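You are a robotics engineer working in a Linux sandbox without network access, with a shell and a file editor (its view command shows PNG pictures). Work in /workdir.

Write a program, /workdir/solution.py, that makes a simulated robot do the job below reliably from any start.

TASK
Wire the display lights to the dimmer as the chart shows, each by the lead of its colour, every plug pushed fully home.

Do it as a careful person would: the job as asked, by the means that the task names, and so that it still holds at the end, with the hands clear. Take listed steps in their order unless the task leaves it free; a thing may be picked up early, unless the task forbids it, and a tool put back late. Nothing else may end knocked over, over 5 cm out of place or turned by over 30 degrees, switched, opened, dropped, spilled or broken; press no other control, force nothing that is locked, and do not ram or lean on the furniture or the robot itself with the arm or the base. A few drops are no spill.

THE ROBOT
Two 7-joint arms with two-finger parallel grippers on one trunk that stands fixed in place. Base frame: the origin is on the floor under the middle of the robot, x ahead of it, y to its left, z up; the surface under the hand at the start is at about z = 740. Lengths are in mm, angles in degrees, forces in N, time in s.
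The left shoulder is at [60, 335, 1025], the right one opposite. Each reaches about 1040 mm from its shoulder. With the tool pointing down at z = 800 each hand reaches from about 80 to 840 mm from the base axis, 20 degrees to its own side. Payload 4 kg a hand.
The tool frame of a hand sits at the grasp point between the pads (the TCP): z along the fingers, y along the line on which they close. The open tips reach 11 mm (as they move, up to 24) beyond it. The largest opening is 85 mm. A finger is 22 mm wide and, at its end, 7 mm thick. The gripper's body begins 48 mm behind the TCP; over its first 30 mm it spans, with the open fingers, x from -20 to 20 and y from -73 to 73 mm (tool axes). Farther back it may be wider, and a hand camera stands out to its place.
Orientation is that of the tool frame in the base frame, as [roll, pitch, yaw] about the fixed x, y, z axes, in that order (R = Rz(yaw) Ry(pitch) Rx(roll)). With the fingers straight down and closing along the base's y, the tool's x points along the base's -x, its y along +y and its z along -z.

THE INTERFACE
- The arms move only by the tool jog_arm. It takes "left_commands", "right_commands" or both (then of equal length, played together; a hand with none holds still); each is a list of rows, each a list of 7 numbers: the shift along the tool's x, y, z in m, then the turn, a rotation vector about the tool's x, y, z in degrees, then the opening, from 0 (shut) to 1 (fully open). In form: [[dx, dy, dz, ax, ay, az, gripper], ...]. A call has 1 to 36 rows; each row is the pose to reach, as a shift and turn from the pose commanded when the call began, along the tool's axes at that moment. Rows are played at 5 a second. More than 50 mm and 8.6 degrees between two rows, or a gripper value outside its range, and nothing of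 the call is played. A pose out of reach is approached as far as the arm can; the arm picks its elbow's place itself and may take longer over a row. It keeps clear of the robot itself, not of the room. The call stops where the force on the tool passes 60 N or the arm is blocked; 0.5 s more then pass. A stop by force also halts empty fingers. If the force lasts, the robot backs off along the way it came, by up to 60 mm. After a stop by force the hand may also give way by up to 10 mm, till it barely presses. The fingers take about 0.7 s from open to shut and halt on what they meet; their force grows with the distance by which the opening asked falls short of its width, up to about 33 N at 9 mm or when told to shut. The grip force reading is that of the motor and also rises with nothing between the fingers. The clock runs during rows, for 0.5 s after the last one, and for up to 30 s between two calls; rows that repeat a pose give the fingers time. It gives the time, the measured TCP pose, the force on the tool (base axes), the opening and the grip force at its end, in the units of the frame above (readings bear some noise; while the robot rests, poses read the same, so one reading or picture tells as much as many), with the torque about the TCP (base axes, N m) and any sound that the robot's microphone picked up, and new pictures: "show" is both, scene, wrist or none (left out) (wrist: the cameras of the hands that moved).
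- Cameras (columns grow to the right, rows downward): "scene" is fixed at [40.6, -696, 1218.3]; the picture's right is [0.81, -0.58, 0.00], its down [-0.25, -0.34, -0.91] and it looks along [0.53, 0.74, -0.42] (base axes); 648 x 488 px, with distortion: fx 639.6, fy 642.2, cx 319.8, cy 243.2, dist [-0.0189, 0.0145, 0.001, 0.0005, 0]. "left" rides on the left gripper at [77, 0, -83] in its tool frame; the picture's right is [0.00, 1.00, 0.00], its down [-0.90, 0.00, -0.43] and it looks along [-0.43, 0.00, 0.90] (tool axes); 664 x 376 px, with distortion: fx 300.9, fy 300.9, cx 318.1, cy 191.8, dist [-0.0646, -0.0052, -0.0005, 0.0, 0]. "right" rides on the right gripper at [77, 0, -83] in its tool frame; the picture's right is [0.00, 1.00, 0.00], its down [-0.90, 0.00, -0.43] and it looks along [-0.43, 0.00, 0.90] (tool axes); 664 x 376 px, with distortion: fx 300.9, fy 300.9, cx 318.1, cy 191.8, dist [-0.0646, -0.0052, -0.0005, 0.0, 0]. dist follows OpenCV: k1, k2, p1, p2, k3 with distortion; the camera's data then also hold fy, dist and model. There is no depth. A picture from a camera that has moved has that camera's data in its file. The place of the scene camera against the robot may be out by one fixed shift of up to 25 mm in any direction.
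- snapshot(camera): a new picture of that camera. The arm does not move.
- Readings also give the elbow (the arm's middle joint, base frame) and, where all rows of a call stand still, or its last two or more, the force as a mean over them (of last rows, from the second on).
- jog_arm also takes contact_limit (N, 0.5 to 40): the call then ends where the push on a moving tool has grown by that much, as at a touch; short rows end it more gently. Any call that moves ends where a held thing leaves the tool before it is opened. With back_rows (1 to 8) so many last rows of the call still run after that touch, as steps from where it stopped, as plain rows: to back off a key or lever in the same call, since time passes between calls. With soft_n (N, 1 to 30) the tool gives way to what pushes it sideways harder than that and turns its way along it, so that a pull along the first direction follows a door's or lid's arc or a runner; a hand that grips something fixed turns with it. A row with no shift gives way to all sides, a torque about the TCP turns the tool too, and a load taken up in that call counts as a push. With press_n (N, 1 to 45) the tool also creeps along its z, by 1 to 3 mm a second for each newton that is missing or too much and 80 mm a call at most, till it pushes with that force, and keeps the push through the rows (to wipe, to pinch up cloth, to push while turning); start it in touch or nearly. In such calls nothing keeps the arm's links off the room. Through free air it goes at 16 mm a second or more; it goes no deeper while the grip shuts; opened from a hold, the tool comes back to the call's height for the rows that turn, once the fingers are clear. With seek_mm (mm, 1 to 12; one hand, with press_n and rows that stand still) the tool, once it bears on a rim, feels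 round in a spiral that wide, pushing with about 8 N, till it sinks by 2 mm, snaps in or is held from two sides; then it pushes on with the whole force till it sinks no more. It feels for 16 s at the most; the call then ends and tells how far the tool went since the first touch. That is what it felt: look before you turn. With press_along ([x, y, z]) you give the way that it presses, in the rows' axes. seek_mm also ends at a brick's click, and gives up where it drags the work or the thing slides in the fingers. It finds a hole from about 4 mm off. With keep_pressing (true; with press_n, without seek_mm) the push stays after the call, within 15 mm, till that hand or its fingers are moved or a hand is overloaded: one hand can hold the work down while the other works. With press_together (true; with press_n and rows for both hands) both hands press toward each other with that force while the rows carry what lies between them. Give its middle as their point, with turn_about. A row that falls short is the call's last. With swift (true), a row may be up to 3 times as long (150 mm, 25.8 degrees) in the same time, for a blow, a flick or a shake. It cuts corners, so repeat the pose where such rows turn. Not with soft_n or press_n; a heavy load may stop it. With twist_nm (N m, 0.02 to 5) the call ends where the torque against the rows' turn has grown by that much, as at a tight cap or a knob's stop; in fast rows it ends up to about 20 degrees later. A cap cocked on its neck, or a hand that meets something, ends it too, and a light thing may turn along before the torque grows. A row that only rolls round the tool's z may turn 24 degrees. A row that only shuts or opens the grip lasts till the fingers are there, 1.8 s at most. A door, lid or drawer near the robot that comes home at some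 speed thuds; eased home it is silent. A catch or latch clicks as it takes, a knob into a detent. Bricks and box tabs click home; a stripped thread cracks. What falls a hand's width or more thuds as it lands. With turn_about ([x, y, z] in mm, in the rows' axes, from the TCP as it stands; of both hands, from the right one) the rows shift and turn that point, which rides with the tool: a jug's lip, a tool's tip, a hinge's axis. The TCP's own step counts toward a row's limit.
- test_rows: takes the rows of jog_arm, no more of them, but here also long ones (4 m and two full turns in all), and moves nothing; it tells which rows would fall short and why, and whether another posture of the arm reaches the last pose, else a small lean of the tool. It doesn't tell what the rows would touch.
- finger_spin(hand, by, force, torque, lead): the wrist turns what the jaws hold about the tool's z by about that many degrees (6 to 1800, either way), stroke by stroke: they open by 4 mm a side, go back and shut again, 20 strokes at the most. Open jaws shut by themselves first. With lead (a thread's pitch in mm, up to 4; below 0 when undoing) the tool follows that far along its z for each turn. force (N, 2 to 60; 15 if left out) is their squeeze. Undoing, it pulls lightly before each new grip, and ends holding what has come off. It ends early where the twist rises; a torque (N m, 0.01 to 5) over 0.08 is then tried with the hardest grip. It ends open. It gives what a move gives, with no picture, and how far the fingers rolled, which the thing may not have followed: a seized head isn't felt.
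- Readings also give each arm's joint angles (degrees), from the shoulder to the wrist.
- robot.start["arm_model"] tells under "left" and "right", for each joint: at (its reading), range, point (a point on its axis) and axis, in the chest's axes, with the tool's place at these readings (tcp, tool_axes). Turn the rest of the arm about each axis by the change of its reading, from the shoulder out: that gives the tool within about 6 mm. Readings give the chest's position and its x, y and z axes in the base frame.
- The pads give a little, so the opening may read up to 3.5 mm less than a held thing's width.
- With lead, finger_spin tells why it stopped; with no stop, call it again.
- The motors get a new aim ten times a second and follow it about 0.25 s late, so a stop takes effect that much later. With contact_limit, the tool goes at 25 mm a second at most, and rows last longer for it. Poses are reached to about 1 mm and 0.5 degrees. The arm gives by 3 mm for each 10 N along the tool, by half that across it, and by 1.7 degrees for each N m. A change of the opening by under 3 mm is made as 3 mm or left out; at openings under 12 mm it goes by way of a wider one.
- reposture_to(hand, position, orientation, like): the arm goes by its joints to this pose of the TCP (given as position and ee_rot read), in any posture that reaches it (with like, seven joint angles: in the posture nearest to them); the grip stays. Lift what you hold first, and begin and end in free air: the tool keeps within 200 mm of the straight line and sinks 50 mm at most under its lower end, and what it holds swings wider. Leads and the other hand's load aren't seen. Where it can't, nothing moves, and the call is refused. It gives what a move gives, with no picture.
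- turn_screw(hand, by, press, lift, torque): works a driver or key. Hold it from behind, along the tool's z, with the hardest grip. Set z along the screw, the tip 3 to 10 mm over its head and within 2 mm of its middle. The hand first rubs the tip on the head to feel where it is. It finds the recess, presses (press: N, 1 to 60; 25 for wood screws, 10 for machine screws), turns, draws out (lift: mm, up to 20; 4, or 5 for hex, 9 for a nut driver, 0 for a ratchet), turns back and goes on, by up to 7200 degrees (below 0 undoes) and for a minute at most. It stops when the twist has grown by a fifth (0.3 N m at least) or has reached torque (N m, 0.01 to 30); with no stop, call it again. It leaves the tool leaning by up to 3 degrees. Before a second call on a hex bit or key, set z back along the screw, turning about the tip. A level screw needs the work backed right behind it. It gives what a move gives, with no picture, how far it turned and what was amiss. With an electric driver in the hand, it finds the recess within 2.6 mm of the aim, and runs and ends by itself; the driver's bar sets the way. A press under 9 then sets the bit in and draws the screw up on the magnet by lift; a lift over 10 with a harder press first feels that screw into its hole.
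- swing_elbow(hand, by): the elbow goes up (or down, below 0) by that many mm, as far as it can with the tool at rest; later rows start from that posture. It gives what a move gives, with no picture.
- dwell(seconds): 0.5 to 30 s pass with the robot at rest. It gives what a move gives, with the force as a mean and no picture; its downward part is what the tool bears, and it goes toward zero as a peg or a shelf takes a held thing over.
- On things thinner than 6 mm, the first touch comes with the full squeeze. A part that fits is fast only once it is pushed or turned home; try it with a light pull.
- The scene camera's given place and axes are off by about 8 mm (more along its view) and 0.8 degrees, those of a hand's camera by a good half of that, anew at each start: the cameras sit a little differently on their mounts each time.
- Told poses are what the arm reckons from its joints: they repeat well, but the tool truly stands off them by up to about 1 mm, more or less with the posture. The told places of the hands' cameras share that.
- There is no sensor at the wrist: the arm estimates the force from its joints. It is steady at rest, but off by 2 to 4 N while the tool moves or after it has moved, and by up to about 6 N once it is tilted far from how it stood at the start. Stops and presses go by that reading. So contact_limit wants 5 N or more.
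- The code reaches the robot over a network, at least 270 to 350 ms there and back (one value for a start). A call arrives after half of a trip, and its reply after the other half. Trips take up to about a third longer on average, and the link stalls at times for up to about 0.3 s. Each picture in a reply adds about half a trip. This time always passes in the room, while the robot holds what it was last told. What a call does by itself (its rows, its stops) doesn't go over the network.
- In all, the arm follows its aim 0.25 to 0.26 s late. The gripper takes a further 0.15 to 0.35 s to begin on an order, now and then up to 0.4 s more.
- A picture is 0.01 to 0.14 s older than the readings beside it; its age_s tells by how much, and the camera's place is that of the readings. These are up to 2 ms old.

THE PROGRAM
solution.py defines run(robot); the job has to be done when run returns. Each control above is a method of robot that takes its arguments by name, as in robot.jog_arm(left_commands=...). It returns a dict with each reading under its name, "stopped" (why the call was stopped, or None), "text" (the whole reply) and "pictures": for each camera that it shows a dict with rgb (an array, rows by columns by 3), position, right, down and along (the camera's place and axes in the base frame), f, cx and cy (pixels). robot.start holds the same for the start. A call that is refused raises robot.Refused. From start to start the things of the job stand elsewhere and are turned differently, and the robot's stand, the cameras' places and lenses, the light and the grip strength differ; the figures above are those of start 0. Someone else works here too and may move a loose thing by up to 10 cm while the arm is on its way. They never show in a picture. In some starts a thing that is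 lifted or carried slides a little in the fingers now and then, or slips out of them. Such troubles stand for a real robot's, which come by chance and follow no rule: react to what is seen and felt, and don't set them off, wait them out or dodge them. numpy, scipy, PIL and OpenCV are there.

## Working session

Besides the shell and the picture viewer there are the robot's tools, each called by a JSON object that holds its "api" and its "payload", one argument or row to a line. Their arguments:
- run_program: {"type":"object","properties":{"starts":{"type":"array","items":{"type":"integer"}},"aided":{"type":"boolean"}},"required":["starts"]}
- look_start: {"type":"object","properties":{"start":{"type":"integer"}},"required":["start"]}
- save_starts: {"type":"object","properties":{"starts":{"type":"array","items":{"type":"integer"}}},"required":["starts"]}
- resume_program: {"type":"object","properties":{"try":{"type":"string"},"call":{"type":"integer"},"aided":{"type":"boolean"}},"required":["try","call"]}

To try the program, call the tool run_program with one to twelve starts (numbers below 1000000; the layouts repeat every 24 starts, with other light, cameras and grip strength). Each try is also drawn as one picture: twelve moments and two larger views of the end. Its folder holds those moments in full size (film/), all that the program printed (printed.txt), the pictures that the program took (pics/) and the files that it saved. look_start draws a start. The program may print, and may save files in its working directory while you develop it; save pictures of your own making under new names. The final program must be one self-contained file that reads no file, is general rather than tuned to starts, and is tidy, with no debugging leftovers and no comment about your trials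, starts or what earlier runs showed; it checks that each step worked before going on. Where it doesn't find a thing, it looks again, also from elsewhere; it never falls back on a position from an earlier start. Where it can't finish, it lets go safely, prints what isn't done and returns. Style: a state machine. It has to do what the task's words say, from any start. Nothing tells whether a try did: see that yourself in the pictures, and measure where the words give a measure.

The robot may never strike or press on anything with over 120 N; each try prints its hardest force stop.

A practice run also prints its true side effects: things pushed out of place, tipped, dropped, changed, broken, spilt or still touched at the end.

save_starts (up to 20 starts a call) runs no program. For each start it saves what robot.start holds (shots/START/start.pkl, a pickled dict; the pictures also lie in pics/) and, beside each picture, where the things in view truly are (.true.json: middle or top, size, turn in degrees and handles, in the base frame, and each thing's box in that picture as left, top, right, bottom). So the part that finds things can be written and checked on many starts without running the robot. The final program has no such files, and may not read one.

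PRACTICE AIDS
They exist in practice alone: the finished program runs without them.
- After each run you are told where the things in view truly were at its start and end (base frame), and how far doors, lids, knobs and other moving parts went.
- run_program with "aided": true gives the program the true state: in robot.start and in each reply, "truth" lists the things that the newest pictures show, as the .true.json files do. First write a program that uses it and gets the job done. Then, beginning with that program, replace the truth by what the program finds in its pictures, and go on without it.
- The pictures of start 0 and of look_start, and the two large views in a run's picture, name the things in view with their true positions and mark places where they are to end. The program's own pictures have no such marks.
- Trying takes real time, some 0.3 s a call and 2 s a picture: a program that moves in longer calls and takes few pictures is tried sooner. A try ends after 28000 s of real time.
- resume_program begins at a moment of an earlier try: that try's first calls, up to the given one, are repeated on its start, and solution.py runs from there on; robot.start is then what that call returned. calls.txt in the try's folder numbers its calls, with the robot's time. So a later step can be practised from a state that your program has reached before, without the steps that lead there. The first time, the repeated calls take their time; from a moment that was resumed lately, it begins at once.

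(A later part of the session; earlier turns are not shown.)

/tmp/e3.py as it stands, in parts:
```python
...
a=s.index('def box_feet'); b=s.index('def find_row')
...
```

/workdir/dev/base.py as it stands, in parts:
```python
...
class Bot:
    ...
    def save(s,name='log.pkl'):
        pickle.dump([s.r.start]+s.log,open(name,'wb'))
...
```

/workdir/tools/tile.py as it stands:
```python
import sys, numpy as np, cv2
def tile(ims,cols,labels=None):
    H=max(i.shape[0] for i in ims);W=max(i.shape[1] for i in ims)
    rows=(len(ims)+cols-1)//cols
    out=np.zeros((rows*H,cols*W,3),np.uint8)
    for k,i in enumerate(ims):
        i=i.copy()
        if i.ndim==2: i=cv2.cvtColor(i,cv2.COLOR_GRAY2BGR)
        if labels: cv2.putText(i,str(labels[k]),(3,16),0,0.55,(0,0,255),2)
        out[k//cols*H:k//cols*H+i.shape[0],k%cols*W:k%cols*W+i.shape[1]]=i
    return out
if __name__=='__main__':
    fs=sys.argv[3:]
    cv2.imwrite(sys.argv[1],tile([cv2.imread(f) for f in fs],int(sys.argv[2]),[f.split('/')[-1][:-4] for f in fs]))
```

View /workdir/view/a.png

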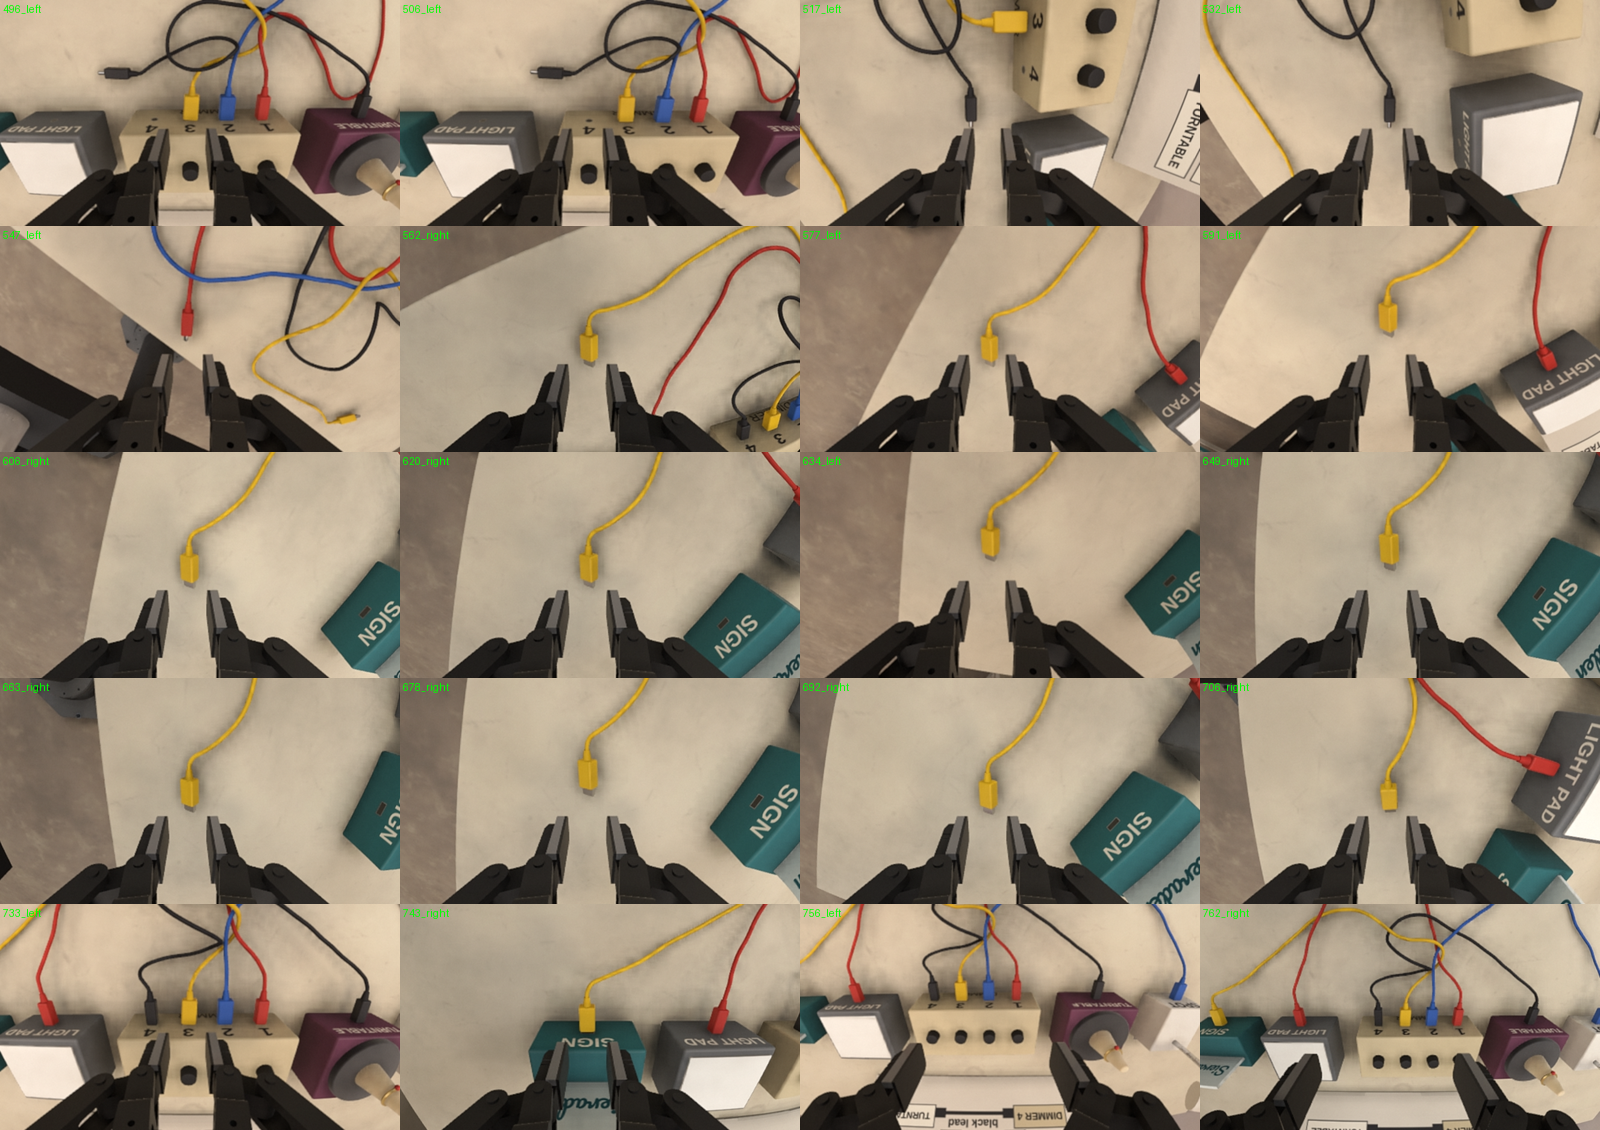

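```bash
cd /workdir && cat src/50_planning.py
```

```text
# ---------------------------------------------------------------------------
# Planning of grasps, and of places at which to lay a plug down
# ---------------------------------------------------------------------------

GRIP_SHIFT = -4.0                   # at best the pads hold a plug this far ahead of its middle
CARRY_HEIGHT = 85.0                 # of a carried plug, above the table
TURNING_ROOM = 110.0                # a hand this far from the row can turn freely
TRAIL = 120.0                       # a plug that is held by its cord trails at most this far from the fingers
PINCH = 8                           # an area of stray cord, in square mm, that spoils a grip
GIVING, TAKING = (16.0, -15.0), (-8.0, 15.0)        # shift and lean of the two hands in a hand-over
ROLL = 15.0                         # beside the row, the gripper leans this far away from it
COMB_END = 22.0                     # a stroke along a plug ends this far past its middle


class Purpose(Enum):
    """What a hand goes down to a lead for."""
    INSERT = auto()                 # to take a plug to its socket
    HAND_OVER = auto()              # to pass a flat plug that stands on edge to the other hand, which takes it flat
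    COMB = auto()                   # to push another cord off a plug
    LAY = auto()                    # to lay a plug where it can be taken better
    PRESS = auto()                  # to push a plug that is in its socket once more


@lru_cache(maxsize=None)
def gripper_points(opening):
    """Points all over the fingers, the gripper's body and its camera, in the tool's axes."""
    parts = [*finger_parts(opening), box((-45, 45), (-45, 45), (-200, -80)), box((-62, 0), (-30, 30), (-200, -100)),
             box((40, 104), (-27, 27), (-125, -58))]
    points = [a + (b - a) * share for part in parts for a, b in itertools.combinations(part, 2)
              for share in np.linspace(0, 1, 5)]
    return np.unique(np.round(points), axis=0)


def gripper_is_clear(tool, opening, row, seated):
    """Whether the gripper keeps off the table, the boxes, what stands on them, and the plugs that are home."""
    x, y, z = row.local(tool.apply(gripper_points(opening))).T
    hits = (z < -3) | ((x > -3) & (z < 64)) | ((x > 20) & (z < 225))
    for pose in seated:
        hits |= (x > -42) & (np.abs(y - row.local(pose.p)[1]) < 11) & (np.abs(z - SOCKET_HEIGHT) < 9)
    return not hits.any()


def best_shift(plug):
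    return GIVING[0] if plug.on_edge else GRIP_SHIFT


@dataclass(eq=False)
class Grasp:
    hand: str
    piece: Piece
    shift: float                    # along the piece, from its middle
    lean: float = 0.0
    roll: float = 0.0               # about the piece's length
    stroke: float = 0.0             # the fingers stay open and go this far along the piece
    about: float = 0.0              # 180 with the camera ahead of the piece
    posture: Posture = Posture.INWARD

    @property
    def opening(self):
        return self.piece.width + (14.0 if self.stroke else 7.0 if self.roll else 10.0 if self.piece.is_plug else 12.0)

    @cached_property
    def point(self):
        return self.piece.pose.apply([self.shift, 0.0, 0.0])

    @cached_property
    def plug_pose(self):
        """The plug that is moved. Held by its cord, it is taken to trail straight ahead of the fingers."""
        return self.piece.pose.nudged([min(self.piece.arc, TRAIL), 0, (PLUG_HEIGHT - self.piece.height) / 2, 0, 0, 0])

    @cached_property
    def pinched(self):
        """The area of stray cord that would come between the pads."""
        return self.piece.stray_area(self.shift, 12, self.piece.width / 2 + (1.5 if self.piece.is_plug else 6.0))

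    @cached_property
    def trodden(self):
        """The area of stray cord under and between the fingers."""
        return self.piece.stray_area(self.shift, 13, self.opening / 2 + 9)

    @cached_property
    def tool(self):
        """The tool's pose: its tips just off the table, or just above a cord that lies beside the plug."""
        axes = self.piece.pose.R @ turn("x", self.roll) @ tool_axes(self.about, self.lean)
        pads = np.concatenate([*finger_parts(self.piece.width)[::4], *finger_parts(self.opening)[::4]])
        lowest = (pads @ axes[2]).min()
        clearance = 0.5 if self.roll else 4.5 if self.piece.is_plug and self.trodden > PINCH else 1.3
        return Pose(self.point + axes[:, 2] * (clearance - self.piece.height / 2 - lowest) / axes[2, 2], axes)

    @property
    def ends(self):
        """The tool's poses at both ends of its stroke."""
        return self.tool, self.tool.shifted(self.piece.pose.R[:, 0] * self.stroke)

    @property
    def held(self):
        return self.tool.inverse() @ self.plug_pose

    @property
    def taker(self):
        """The grasp with which the other hand would take over the plug."""
        return Grasp(OTHER[self.hand], replace(self.piece, on_edge=False), *TAKING)

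    @property
    def is_in_reach(self):
        lifted = self.tool.shifted(UP * CARRY_HEIGHT)
        return all(in_reach(self.hand, self.posture, tool) for tool in (*self.ends, lifted))

    def reaches(self, seat):
        return in_reach(self.hand, self.posture, seat @ self.held.inverse())

    def held_at(self, height):
        """The plug in the tool's axes, if it lies on the table and the tool has come down to this height."""
        return self.tool.at_height(height).inverse() @ self.plug_pose

    def purpose(self, seat):
        """What this grasp is good for, with a plug that has to go to this seat."""
        if self.stroke:
            return Purpose.COMB
        if self.piece.is_plug and not (self.about or self.roll) and self.pinched < PINCH:
            if self.piece.on_edge:
                if (self.shift, self.lean) == GIVING and self.taker.reaches(seat):
                    return Purpose.HAND_OVER
            elif GRIP_SHIFT - 5 <= self.shift <= GRIP_SHIFT and self.lean >= 0 and self.reaches(seat):
                return Purpose.INSERT
        return Purpose.LAY

    @property
    def awkwardness(self):
        """The cost of this grasp: for a poor hold, a slanted hand, other leads in the way and a doubtful sighting."""
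        piece = self.piece
        if self.stroke:
            swept_on = piece.stray_area(-24.0 * np.sign(self.stroke), 7, piece.width / 2)
            hold = abs(self.stroke) / 200 + 0.25 * (self.stroke < 0) + self.trodden / 40 + min(swept_on / 15, 2.0)
        else:
            hold = abs(self.shift - best_shift(piece)) / 25 if piece.is_plug else 0.5 + piece.arc / 70
        slant = (abs(self.lean) + abs(self.roll)) / 30 + self.about / 300
        bulk = piece.stray_area(self.shift + self.stroke / 2, 11 + abs(self.stroke) / 2, self.opening / 2 + 7, True)
        crowding = self.pinched / PINCH + self.trodden / 100 + 4.0 * (self.trodden > 125 or bulk > 10)
        across = piece.hangs and SIDE[self.hand] * self.point[1] < 0
        return hold + slant + crowding + 4.0 * max(0.8 - piece.score, 0.0) + 0.4 * across

    def likeness(self, other):
        """How much this grasp should be shunned because the other one has led to nothing."""
        if other.piece.colour != self.piece.colour or bool(other.stroke) != bool(self.stroke):
            return 0.0
        if self.stroke:
            same_plug = np.linalg.norm(other.piece.pose.p - self.piece.pose.p) < 30
            return 0.6 + 1.4 * (same_plug and other.stroke * self.stroke > 0)
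        distance = np.linalg.norm(other.point - self.point)
        same_way = other.hand == self.hand and other.about == self.about
        return (distance < 26) * (0.8 + 1.0 * (distance < 8) + 0.6 * same_way)


def grasps_of(piece):
    """All the ways of taking a piece, or of combing a plug that is covered, that are worth a thought."""
    ways = [(0.0, lean) for lean in (0.0, 15.0, -15.0)]
    if piece.is_plug:
        shifts = (GRIP_SHIFT, GRIP_SHIFT - 5, 4.0, 10.0, GIVING[0], -14.0, -18.0)
        ways = [(shift, lean) for shift in shifts for lean in (0.0, 10.0, 20.0, GIVING[1])]
        if piece.from_row < 70.0:
            away = np.sign(piece.sight.row.R[:, 0] @ piece.pose.R[:, 1])
            ways += [(shift, lean, away * ROLL) for shift, lean in ways]
        plain = Grasp("left", piece, best_shift(piece))
        if plain.pinched >= PINCH or plain.trodden > 50:
            ways += [(-way * before, lean, 0.0, way * (before + COMB_END)) for way in (1, -1)
                     for before in (16.0, 23.0, 30.0, 37.0, 44.0) for lean in (0.0, 15.0, -15.0)]
    grasps = [Grasp(hand, piece, *way, about=about) for hand in HANDS for way in ways for about in (0.0, 180.0)]
    return grasps + [replace(grasp, posture=Posture.OUTWARD) for grasp in grasps if piece.is_plug and not piece.on_edge
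                     and not grasp.about and 70.0 < SIDE[grasp.hand] * piece.pose.yaw % 360.0 < 200.0]


def would_curl(plug, plugs, socket, sockets):
    """Whether a lead would get a loop in it: it lies smoothly if its left plug goes to its left socket."""
    leftward = sum(each.pose.R[:, 1] for each in plugs)
    left_plug = max(plugs, key=lambda each: each.pose.p @ leftward)
    return (plug is left_plug) != (socket is max(sockets, key=lambda each: each.along))


def is_handy(plug_pose, seat, on_edge):
    """Whether a plug can be taken from this pose straight to its seat: by one hand, or if it stands on edge by both."""
    def grip(shift, lean):
        return Pose(np.array([shift, 0.0, 0.0]), tool_axes(0.0, lean)).nudged([0, 0, -20, 0, 0, 0])

    ways = [(GIVING, TAKING)] if on_edge else [((GRIP_SHIFT, lean),) * 2 for lean in (0.0, 10.0, 20.0)]
    return any(in_reach(hand, posture, plug_pose @ grip(*first), spare=35.0)
               and in_reach(OTHER[hand] if on_edge else hand, posture, seat @ grip(*last))
               for hand in HANDS for first, last in ways for posture in ([Posture.INWARD] if on_edge else Posture))


def places_beside(plug, sights):
    """Clear poses next to a plug, just far enough from the row for the upright gripper, the best first."""
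    row = plug.sight.row
    yaw = wrap(plug.pose.yaw - row.yaw)
    if plug.from_row > 58.0 or abs(yaw) > 135.0:
        return []
    steps = lattice((-62.0, -68.0), row.local(plug.pose.p)[1] + np.arange(-60.0, 61.0, 10.0), (PLUG_HEIGHT / 2,),
                    (np.clip(yaw, -100.0, 100.0),))
    places = [pose_at(place) for place in places_around(row, steps)]
    costs = [max(Grasp("left", replace(plug, pose=place, sight=sight), GRIP_SHIFT).awkwardness for sight in sights)
             + np.linalg.norm(place.p - plug.pose.apply([45.0, 0.0, 0.0])) / 100 for place in places]
    return [places[k] for k in np.argsort(costs) if costs[k] < 3.0]


def resting_places(now, piece, straighten, sockets, sights, anchors, used):
    """Poses at which to lay a held plug, the best first: near by, clear of other leads and within its lead's length.

    A plug that is held by its cord only follows well when it is drawn straight back.
    One that its cord has tilted comes to lie level where the cord is drawn out straight behind it.
    """
    arc, row = piece.arc, piece.sight.row
    steps = lattice(np.arange(-200.0, -119.0, 20.0), np.arange(sockets[-1].along - 60, sockets[0].along + 61, 20.0),
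                    (PLUG_HEIGHT / 2,), (0, 25, -25, 50, -50, 75, -75, 100, -100, 135, -135))
    places = places_around(row, steps + [0.0, 0.0, 0.0, now.yaw - row.yaw])

    def way_from(point):
        """From this point to each place, as a complex number whose real axis is the plug's heading there."""
        return (places[:, :2] - point[:2]) @ [1, 1j] / np.exp(1j * np.radians(places[:, 3]))

    around = lattice(np.arange(-28.0, 29.0, 3.0), np.arange(-27.0, 28.0, 3.0), (-3,))
    clutter = np.max([rate(sight.view, sight.clutter, (around, np.full(len(around), 9.0)), places)
                      for sight in sights], 0)
    moved = way_from(now.p)
    costs = clutter / 30 + np.abs(moved) / 100 + np.abs(steps[:, 3]) / 60
    if arc:
        costs += (np.abs(moved.imag) + 2 * np.maximum(moved.real + 50, 0)) * arc / 3000
    if straighten:
        drawn = way_from((anchors or [piece.pose])[0].apply([-150.0, 0.0, 0.0]))
        slack = np.maximum((340.0 if anchors else 240.0) - np.abs(drawn), 0)
        costs += np.abs(np.angle(drawn, deg=True)) / 15 + slack / 30
    fingers = placed(np.array([[-min(arc, TRAIL), 0.0, 0.0]]), places)[:, 0]
    tether = 0.72 * (LEAD_LENGTH - arc)
    costs += sum(np.maximum(np.linalg.norm(fingers - pose.p, axis=1) - tether, 0) / 4 for pose in anchors)
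    costs += sum(1.0 * (np.linalg.norm(places[:, :3] - pose.p, axis=1) < 30) for pose in used)
    return [pose_at(place) for place in places[np.argsort(costs)[:600]]]
```

```bash
cd /workdir && cat src/40_plugs.py
```

```text
# ---------------------------------------------------------------------------
# Plugs and cords. A plug's frame sits in the middle of its body, with x
# toward its tip and z up.
# ---------------------------------------------------------------------------

PLUG_WIDTH = {"round": 12.0, "flat": 16.0}
PLUG_HEIGHT = 12.0
PLUG_FRONT, PLUG_TIP, PLUG_REAR = 13.5, 23.0, -13.0
CORD_WIDTH = 4.5
CORD_START = 36.0                   # from a plug's middle to the nearest place where the fingers can take its cord
LEAD_LENGTH = 540.0                 # between the middles of its plugs


def plug_parts(width):
    """A plug's body and the stiff part of its cord, as corner points."""
    return [box((PLUG_REAR, PLUG_FRONT), (-width / 2, width / 2), (-6, 6)), box((-25, PLUG_REAR), (-4, 4), (-4, 4))]


def weighted(*groups):
    """Probes: points and their weights, from groups of points that share a weight among them."""
    return (np.concatenate([points for _, points in groups]),
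            np.concatenate([np.full(len(points), weight / len(points)) for weight, points in groups]))


def plug_probes(width, heights):
    """Probes on and around a plug, at which its colour sums to about one on a true plug."""
    edge, rear, front = width / 2 - 0.8, PLUG_REAR + 0.8, PLUG_FRONT - 0.8
    return weighted((0.4, lattice(np.linspace(rear, front - 3, 7), (-edge, edge), heights)),
                    (0.1, lattice((rear,), (-edge, edge), heights)),
                    (0.15, lattice((front,), np.linspace(-edge, edge, 4), heights[-1:])),
                    (0.15, lattice((-9, -3, 3, 9), (0,), heights[-1:])),
                    (0.2, lattice((-16, -19, -22, -26, -30), (0,), (-1,))),
                    (-0.4, lattice((-10, 0, 10), (-edge - 8, edge + 8), (0,))),
                    (-0.1, lattice((27, 30, 33), (0,), (-1,))),
                    (-0.1, lattice((-22,), (-8, 8), (0,))))


def cord_probes(rear, front):
    """The same for a straight piece of cord."""
    along = np.linspace(rear, front, 7)
    return weighted((1.1, lattice(along, (-1.3, 0, 1.3), (0,))), (-0.3, lattice(along, (-5.5, 5.5), (0,))))


def placed(points, places):
    """Points of a frame, set down at each of these places (x, y, z, yaw)."""
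    cos, sin = np.cos(np.radians(places[:, 3:])), np.sin(np.radians(places[:, 3:]))
    x, y, z = points.T
    return places[:, None, :3] + np.stack([cos * x - sin * y, sin * x + cos * y, z + 0 * cos], -1)


def places_around(pose, steps):
    """Places (x, y, z, yaw) at these steps (ahead, left, up, turn) from a level pose."""
    return np.c_[pose.apply(steps[:, :3]), pose.yaw + steps[:, 3]]


def pose_at(place):
    return level_pose(place[:3], place[3])


def rate(view, image, probes, places):
    """The weighted sum of an image over the probes, set down at each of these places."""
    points, weights = probes
    return np.concatenate([view.sample(image, placed(points, some)) @ weights
                           for some in np.array_split(places, len(places) // 8000 + 1)])


def fit(view, evidence, width, place):
    """The level plug near this place that fits the picture best, and how well."""
    probes, steps = plug_probes(width, (-5.2, 0, 5.2)), np.arange(-2, 3)
    moves = lattice(steps, steps, (0,), steps * 3.5)
    for size in (2.0, 1.0, 0.5, 0.25):
        places = place + size * moves
        scores = rate(view, evidence, probes, places)
        place = places[np.argmax(scores)]
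    return pose_at(place), float(scores.max())


class Sight:
    """What one view shows of the leads on the table in front of the row."""

    def __init__(self, view, row, depth, seated):
        self.view, self.row, self.depth = view, row, depth
        boxes = [row.apply(box((-1, 90), (along, along + 40), (0, 62))) for along in np.arange(-700.0, 700.0, 40.0)]
        ahead = row.local(view.table_points)[..., 0]
        shown = view.unhidden(3) * (ahead < 0) * (ahead > -depth) * ~view.covered_by(boxes)
        self.shares = {colour: share * shown for colour, share in view.colours.items()}
        self.clutter = np.max([*self.shares.values()], 0)
        self.loose = ~view.covered_by([pose.apply(part) for pose in seated for part in plug_parts(16)], 3)

    def plugs(self, colour, width):
        """The loose plugs of this colour, best first. Where another lead covers one, that counts half."""
        view = self.view
        reach = 1.2 * (view.pose.p[2] - TABLE)
        steps = np.arange(-reach, reach, 2.5)
        spots = grid(level_pose([*view.pose.p[:2], TABLE + PLUG_HEIGHT / 2], 0.0), steps, steps, 0.0)
        own = cv2.GaussianBlur(view.sample(self.shares[colour] * self.loose, spots), (0, 0), 1.8)
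        own *= np.hypot(steps[:, None], steps) < reach
        seeds = spots[own > 0.33][np.argsort(-own[own > 0.33])[:1500]]
        if not len(seeds):
            return []
        places = np.c_[np.repeat(seeds, 18, 0), np.tile(np.arange(0.0, 360.0, 20.0), len(seeds))]
        evidence = np.maximum(self.shares[colour], 0.5 * self.clutter) * self.loose
        scores = rate(view, evidence, plug_probes(width, (0,)), places)
        found = []
        while len(found) < 12 and scores.max() > 0.45:
            best = places[np.argmax(scores)]
            scores[np.linalg.norm(places[:, :2] - best[:2], axis=1) < 11] = 0
            found += [Piece(colour, width, *fit(view, evidence, width, best + [0, 0, 0, about]), self)
                      for about in (0, 180)]
        return distinct(plug for plug in found if plug.score > 0.6)

    def cord_near(self, piece):
        """The pieces of cord that this view shows at and near one that another view showed."""
        found = []
        for along in (0.0, -10.0, 10.0, -20.0, 20.0):
            steps = lattice((along,), np.arange(-22.0, 22.1, 0.5), (0,), np.arange(-40.0, 41.0, 4.0))
            places = places_around(piece.pose, steps)
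            scores = rate(self.view, self.shares[piece.colour], cord_probes(-11, 11), places)
            best = np.argmax(scores - np.abs(steps[:, 1]) / 80)
            if scores[best] > 0.6 and piece.arc - along >= CORD_START:
                found.append(replace(piece, pose=pose_at(places[best]), sight=self, arc=piece.arc - along))
        return found


@dataclass(eq=False)
class Piece:
    """A plug, or a piece of cord with its x toward the plug that is to be fetched by it."""
    colour: str
    width: float
    pose: Pose
    score: float
    sight: Sight
    arc: float = 0.0                # along the cord to that plug
    hangs: bool = False             # the cord runs on over the table's edge
    on_edge: bool = False           # a flat plug that stands on its narrow side
    urgent: bool = False            # that plug lies where other leads will cover it, or is hidden already

    XS, YS = np.arange(-60.0, 61.0), np.arange(-28.0, 29.0)

    @property
    def is_plug(self):
        return self.arc == 0

    @property
    def height(self):
        return PLUG_HEIGHT if self.is_plug else CORD_WIDTH

    @property
    def from_row(self):
        return -self.sight.row.local(self.pose.p)[0]

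    @cached_property
    def strays(self):
        """Two maps over XS and YS: of all that lies on, under or beside this piece, and of its bulky parts."""
        view, shares = self.sight.view, dict(self.sight.shares)
        own = [box((-70, -25 if self.is_plug else 70), (-5, 5), (-5 if self.is_plug else 0, 0))]
        if self.is_plug:
            own += plug_parts(self.width)
            tip = box((PLUG_FRONT, PLUG_TIP + 1), (-self.width / 2, self.width / 2), (-6, 3))
            shares["black"] = shares["black"] * ~view.covered_by([self.pose.apply(tip)], 1)
        shares[self.colour] = shares[self.colour] * ~view.covered_by(map(self.pose.apply, own), 2)
        taken = view.sample(np.max([*shares.values()], 0), grid(self.pose, self.XS, self.YS, 0.0)) > 0.55
        return [cv2.morphologyEx(taken.astype(np.uint8), cv2.MORPH_OPEN, shape) for shape in (disc(1), disc(4))]

    def stray_area(self, middle, half_length, half_width, bulky=False):
        return int(self.strays[bulky][np.abs(self.XS - middle) <= half_length][:, np.abs(self.YS) <= half_width].sum())


def distinct(plugs):
    """The best of these plugs, without those that overlap a better one."""
    kept = []
    for plug in sorted(plugs, key=lambda plug: -plug.score):
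        offsets = [np.abs(other.pose.local(plug.pose.p)) for other in kept]
        if not any(offset[0] < 24 and offset[1] < 10 for offset in offsets):
            kept.append(plug)
    return kept


def follow_cord(sights, plug, length):
    """The visible pieces of the cord that leaves a plug; it is followed under other leads too."""
    steps, probes = lattice((0,), np.arange(-3.0, 3.1, 0.75), (0,), np.arange(-48.0, 49.0, 6.0)), cord_probes(0, 15)
    pose, pieces, hidden = plug.pose.nudged([-24, 0, 0, 0, 0, 180]), [], 0
    for arc in np.arange(30.0, length, 6.0):
        sag = min(arc / 120, 1.0) * (plug.pose.p[2] - TABLE - CORD_WIDTH / 2)
        places = places_around(pose.at_height(plug.pose.p[2] - sag), steps)
        own = np.array([rate(sight.view, sight.shares[plug.colour], probes, places) for sight in sights])
        any_lead = np.max([rate(sight.view, sight.clutter, probes, places) for sight in sights], 0)
        best = np.argmax(own.max(0) + 0.3 * any_lead - np.abs(steps[:, 1]) / 25 - np.abs(steps[:, 3]) / 160)
        pose = pose_at(places[best]).nudged([6, 0, 0, 0, 0, 0])
        score = float(own[:, best].max())
        hidden = 0 if score > 0.35 else hidden + 1
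        if hidden > 5:
            break
        if score > 0.55 and arc >= CORD_START:
            lying = pose.nudged([0, 0, 0, 0, 0, 180]).at_height(TABLE + CORD_WIDTH / 2)
            clearest = sights[np.argmax(own[:, best])]
            pieces.append(replace(plug, width=CORD_WIDTH, pose=lying, sight=clearest, arc=float(arc)))
    return pieces


def far_end(sights, colour, seat):
    """The pieces of cord by which the other end of a lead that is home at one end can be fetched."""
    pieces = follow_cord(sights, Piece(colour, CORD_WIDTH, seat, 0.5, sights[0]), LEAD_LENGTH - CORD_START)
    hangs = any(piece.from_row > piece.sight.depth - 50 for piece in pieces[-1:])
    outward = [replace(piece, pose=piece.pose.nudged([0, 0, 0, 0, 0, 180]), arc=LEAD_LENGTH - piece.arc, hangs=hangs)
               for piece in pieces[::-2] if piece.arc > 200]
    lost = not outward or not hangs and outward[0].arc > 180
    return outward + (hanging_end(sights, colour, seat) if lost else [])


def hanging_end(sights, colour, seat):
    """The pieces of a cord that runs over the table's edge, followed from that edge inward."""
    steps = lattice((30.0 - sights[0].depth,), np.arange(-380.0, 380.0), (0,), np.arange(-64.0, 65.0, 8.0))
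    places = places_around(seat.at_height(TABLE + CORD_WIDTH / 2), steps)
    scores = np.max([rate(sight.view, sight.shares[colour], cord_probes(-8, 14), places) for sight in sights], 0)
    if scores.max() < 0.6:
        return []
    beyond = pose_at(places[np.argmax(scores)]).nudged([-24, 0, 0, 0, 0, 180])
    pieces = follow_cord(sights, Piece(colour, CORD_WIDTH, beyond, 0.5, sights[0], hangs=True), 130.0)
    return [replace(piece, arc=piece.arc + 100.0) for piece in pieces[::2]]


def course(pieces):
    """Points a millimetre apart along these pieces of one lead."""
    arcs = [piece.arc for piece in pieces]
    return np.transpose([np.interp(np.arange(arcs[0], arcs[-1] + 1), arcs, coordinates)
                         for coordinates in np.transpose([piece.pose.p for piece in pieces])])


def breach(view, line, k):
    """How much the colour of a cord is broken near one point of its course."""
    way = line[min(k + 8, len(line) - 1)] - line[max(k - 8, 0)]
    frame = level_pose(line[k], np.degrees(np.arctan2(way[1], way[0])))
    strip = view.sample(view.balanced, grid(frame, np.arange(-12.0, 13.0), np.arange(-3.0, 3.1, 0.5), 0.0))
    usual = np.median(view.sample(view.balanced, line[None, max(k - 30, 0):k + 31])[0], 0)
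    return np.linalg.norm(strip - usual, axis=2).min(1).max()


def underpasses(sights, strands):
    """For each colour, at how many crossings its strands lie under one of another colour."""
    counts, courses = Counter(), [(strand[0].colour, course(strand)) for strand in strands]
    for (colour, line), (other, across) in itertools.combinations(courses, 2):
        apart = np.linalg.norm(line[:, None, :2] - across[:, :2], axis=2)
        for i, j in np.argwhere((apart < 1.0) & (apart == ndimage.minimum_filter(apart, 31)) & (colour != other)):
            view = min((sight.view for sight in sights), key=lambda view: np.linalg.norm(view.pose.p - line[i]))
            counts[colour if breach(view, line, i) > breach(view, across, j) else other] += 1
    return counts


def standing_out(view, colour, width, seat):
    """How far a plug of this colour stands out of its socket, judged by its rear edge; None if it isn't there."""
    offsets = np.arange(-18.0, 18.1, 0.25)
    across = np.linspace(-1, 1, 13) * (width / 2 - 0.7)
    strip = view.sample(view.colours[colour], grid(seat, PLUG_REAR + offsets, across, -PLUG_HEIGHT / 2))
    profile = np.minimum(strip[:, across < -3.3].mean(1), strip[:, across > 3.3].mean(1))
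    rise = ndimage.gaussian_filter1d(profile, 4.0, order=1)
    edge = offsets[0] + 0.25 * peak(rise * (offsets < 6))
    return -float(edge) if profile[(offsets > edge + 2) & (offsets < edge + 14)].mean() > 0.45 else None
```

```bash
cd /workdir && python - <<'EOF'
import glob,os
from PIL import Image,ImageDraw
run='026_start99'
names='180_l 196_r 230_r 306_r 409_r 562_r 620_r 706_r'.split()
S=Image.new('RGB',(1600,1200))
for i,n in enumerate(names):
    f=glob.glob(f'runs/{run}/pics/{n}*.png')[0]
    im=Image.open(f).convert('RGB').crop((270,95,370,245)).resize((400,600),Image.BICUBIC); ImageDraw.Draw(im).text((3,3),n,fill=(0,255,0)); S.paste(im,(400*(i%4),600*(i//4)))
S.save('view/a.png')
EOF
sed -n '176,232p' runs/026_start99/calls.txt | awk '{printf "%s:%s ",$1,$2}'; ls dev; cat dev/t_level.py
```

```text
176:668.0 177:672.3 178:675.1 179:677.6 180:680.0 181:682.1 182:685.0 183:688.2 184:690.1 185:693.5 186:696.0 187:700.7 188:704.3 189:706.0 190:708.1 191:710.1 192:713.6 193:717.8 194:720.3 195:723.0 196:725.0 197:727.9 198:731.1 199:732.6 200:737.4 201:740.0 202:744.6 203:748.5 204:750.3 205:752.4 206:754.4 207:758.0 208:764.0 209:766.5 210:769.1 211:771.3 212:774.2 213:777.4 214:778.9 215:782.6 216:786.2 217:790.1 218:791.9 219:794.0 220:796.0 221:799.6 222:805.8 223:808.3 224:810.7 225:812.8 226:815.6 227:818.9 228:820.5 229:824.1 230:827.7 231:831.3 232:833.0 base.py
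ex1.py
ex10.py
ex11.py
ex2.py
ex3.py
ex4.py
ex5.py
ex6.py
ex7.py
ex8.py
ex9.py
main.py
recorder.py
t_level.py
t_look.py
t_sag.py


class DevJob(Job):
    FAKE=[20,12,15,24,9,18]
    def survey(self):
        if self.arms.reply['time']>330: return self.finish
        return super().survey()
    def delay(self,piece,socket):
        return super().delay(piece,socket)-10*(piece.is_plug and self.is_back(piece))
    def is_back(self,piece):
        return self.move is not None and not self.move.socket.filled and self.used_places and np.linalg.norm(piece.pose.p-self.used_places[-1].p)<45
    def grip(self):
        arms,move=self.arms,self.move; hand,grasp=move.hand,move.grasp
        if not (move.purpose is Purpose.INSERT and not grasp.lean and not self.tries['f',grasp.piece.colour] and grasp.piece.from_row>62): return super().grip()
        a=self.FAKE[(int(abs(self.row.p[0]))+self.tries['fake'])%6]; self.tries['fake']+=1; self.tries['f',grasp.piece.colour]=1
        here=arms.pose(hand); plug=grasp.piece.pose
        tool=plug@(plug.nudged([0,0,0,0,-a,0]).inverse()@here)
        pads=np.concatenate([*finger_parts(grasp.piece.width)[::4]])
        tool=tool.shifted(UP*(TABLE+0.8-tool.apply(pads)[:,2].min()))
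        arms.go(hand,here.shifted(UP*4),tool,stride=3.0)
        nxt=super().grip()
        if nxt!=self.lift: return nxt
        arms.go(hand,tool.shifted(UP*12),here.shifted(UP*12),stride=4.0)
        move.held=grasp.held
        self.note('FAKE',a)
        return nxt
def run(robot):
    robot=_Recorder(robot); job=DevJob(robot)
    try: job.run()
    finally:
        robot.save(); _pk.dump(((job.row.p,job.row.R) if job.row else None,{h:(m.p,m.R) for h,m in job.arms.mounts.items()},[(s.kind,s.along) for s in job.sockets]),open('cal2.pkl','wb'))
```

View /workdir/view/a.png

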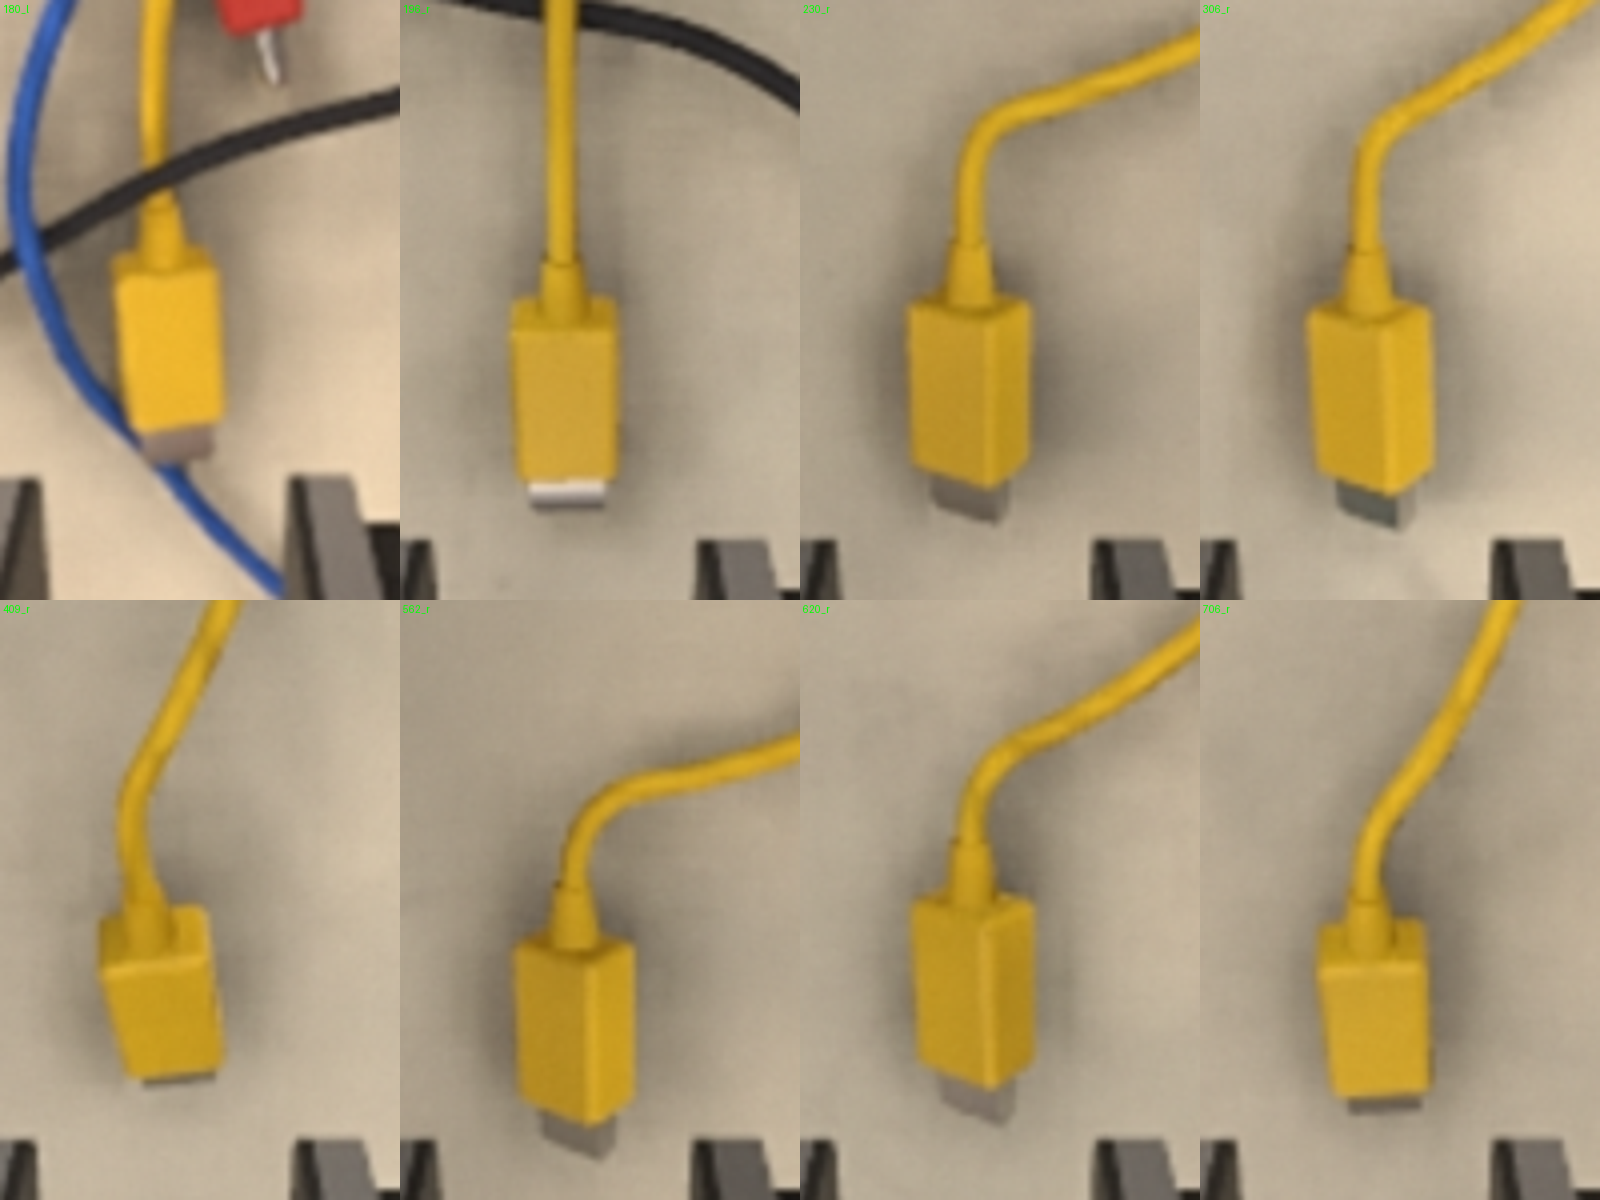

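```bash
cd /workdir && cat dev/recorder.py; cat tools/lib.py | head -70; ls runs/021_start67; sed -n 60,100p runs/021_start67/notes.txt
```

```text
# ---- development only: records every call and reply ----
import pickle as _pk, time as _tm
class _Recorder:
    def __init__(s, robot):
        s._r = robot; s.Refused = robot.Refused; s.log = []; s.notes=[]; s.n=0
        s.start = robot.start; s._keep('start', {}, robot.start)
    def _keep(s, name, kw, reply):
        r = dict(reply); pics = {}
        for c, p in (r.get('pictures') or {}).items():
            p = dict(p); p['png'] = cv2.imencode('.png', np.asarray(p.pop('rgb')), [cv2.IMWRITE_PNG_COMPRESSION,1])[1]; pics[c] = p
        r['pictures'] = pics; r['_call'] = (name, kw); r['_n']=s.n; s.log.append(r)
    def __getattr__(s, name):
        def call(**kw):
            s.n+=1
            try: reply = getattr(s._r, name)(**kw)
            except s.Refused as e:
                s.notes.append((len(s.log)-1,'REFUSED %s %s'%(name,e))); raise
            s._keep(name, kw, reply); return reply
        return call
    def note(s,*a): s.notes.append((len(s.log)-1,' '.join(str(v) for v in a)))
    def save(s):
        _pk.dump(s.log, open('log.pkl', 'wb'))
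        open('notes.txt','w').write(''.join('%d %s\n'%n for n in s.notes))
import glob, pickle, json, sys, os
sys.path.insert(0,'/workdir/tools')
from tile import tile
exec(''.join(open(f).read() for f in sorted(glob.glob('/workdir/src/*.py'))))
np.set_printoptions(suppress=True,precision=2,linewidth=200)
def ident(): return {h:level_pose(np.zeros(3),0) for h in HANDS}
def load(run):
    run=glob.glob(f'/workdir/runs/{run}*')[0] if not os.path.exists(run) else run
    return pickle.load(open(run+'/log.pkl','rb'))
def pic(r,c):
    p=dict(r['pictures'][c])
    if 'rgb' not in p: p['rgb']=cv2.imdecode(p['png'],1)
    return p
def toolpose(r,h): return Pose(np.array(r[h+'_position'],float),Rotation.from_euler('xyz',r[h+'_ee_rot'],degrees=True).as_matrix())
def view(r,h,mounts=None): return View(pic(r,h),h,toolpose(r,h),r[h+'_gripper_width'],mounts or ident())
def shot(s): return pickle.load(open(f'/workdir/shots/{s}/start.pkl','rb'))
def bgr(v): return v.rgb[...,::-1].copy()
def rundir(run): return glob.glob(f'/workdir/runs/{run}')[0] if glob.glob(f'/workdir/runs/{run}') else glob.glob(f'/workdir/runs/{run}*')[0]
def load(run): return pickle.load(open(rundir(run)+'/log.pkl','rb'))
def cal(run):
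    r,m,S=pickle.load(open(rundir(run)+'/cal2.pkl','rb'))
    return Pose(*r),{h:Pose(*v) for h,v in m.items()},[Socket(a,[],[k]) for k,a in S]
def notes(run): return [(int(l.split()[0]),l.split(' ',1)[1].strip()) for l in open(rundir(run)+'/notes.txt')]
def tplugs(r): return [(t['name'].split()[0],t['centre'],t['yaw']+90,t['tilt']) for t in r.get('truth',{}).get('things',[]) if 'plug' in t['name']] if isinstance(r.get('truth'),dict) else [(t['name'].split()[0],t['centre'],t['yaw']+90,t['tilt']) for t in r.get('truth') or [] if 'plug' in t['name']]
cal2.pkl
calls.txt
film.png
log.pkl
notes.txt
printed.txt
solution.py
71 grip arc 0.0 shift -4.0 lean 10.0 roll 0.0 pin 0 trod 0 for INSERT short 0.1
71 STATE grip
72 gripped 16.1
72 STATE lift
73 STATE carry
74 STATE align
76 STATE push
77 pushed 28.0 gap 9.1 off [-9.1 -2.5 -4.4] [] stopped in row 13 (left hand): [0.6, 0.1, -1.1]
77 STATE realign
79 STATE push
80 pushed 28.0 gap 3.7 off [-3.7 -2.3 -4.8] [] stopped in row 16 (left hand): [1.3, 0.8, 1.3]
81 pushed 40.0 gap -3.3 off [ 3.3 -5.8 -8. ] [] stopped in row 19 (left hand): [-0.4, 2.5, 3.3]
81 STATE realign
83 STATE search
85 sought gap -0.8 off [ 0.8 -5.7 -2.3] [] None [-6.3, -1.3, 2.3]
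85 STATE withdraw
87 STATE lay_down
87 lay 16.1 None
87 place [539.  79. 746.] 75
89 STATE release
94 STATE survey
95 buried {} 2
95 plugs red 466,95,-59 0.76 red 494,111,-74 0.76 blu 517,23,123 0.80 blu 544,87,74 0.79 yel 475,-70,-67 0.81 yel 527,-61,-73 0.73 bla 420,-173,67 0.81 bla 465,-194,65 0.81
95 STATE choose
95 STATE approach
95 move right blue [545.  87.] 75 arc 0.0 shift -4.0 lean 0.0 roll 0.0 I about 0.0 pin 0 trod 0 for INSERT 20
97 seen 7 [([544.0, 82.9, 746.0], 72.1, 0.97)]
97 STATE descend
99 grip arc 0.0 shift -4.0 lean 0.0 roll 0.0 pin 0 trod 0 for INSERT short -0.6
99 STATE grip
100 gripped 16.1
100 STATE lift
101 STATE carry
102 STATE align
104 STATE push
105 pushed 28.0 gap 2.5 off [-2.5  1.6 -4.1] [] stopped in row 15 (right hand) [-3.0, -1.7, -3.0]
106 pushed 40.0 gap -3.8 off [ 3.8  2.8 -9.1] [] stopped in row 15 (right hand) [-3.2, -2.3, -1.5]
106 STATE realign
108 STATE push
109 pushed 28.0 gap -7.1 off [7.1 0.6 0.2] [] stopped in row 19 (right hand) [-3.9, -2.8, -0.5]
110 pushed 40.0 gap -7.6 off [ 7.6  1.4 -1.1] [] stopped in row 14 (right hand) [-4.4, -2.1, -1.0]
```

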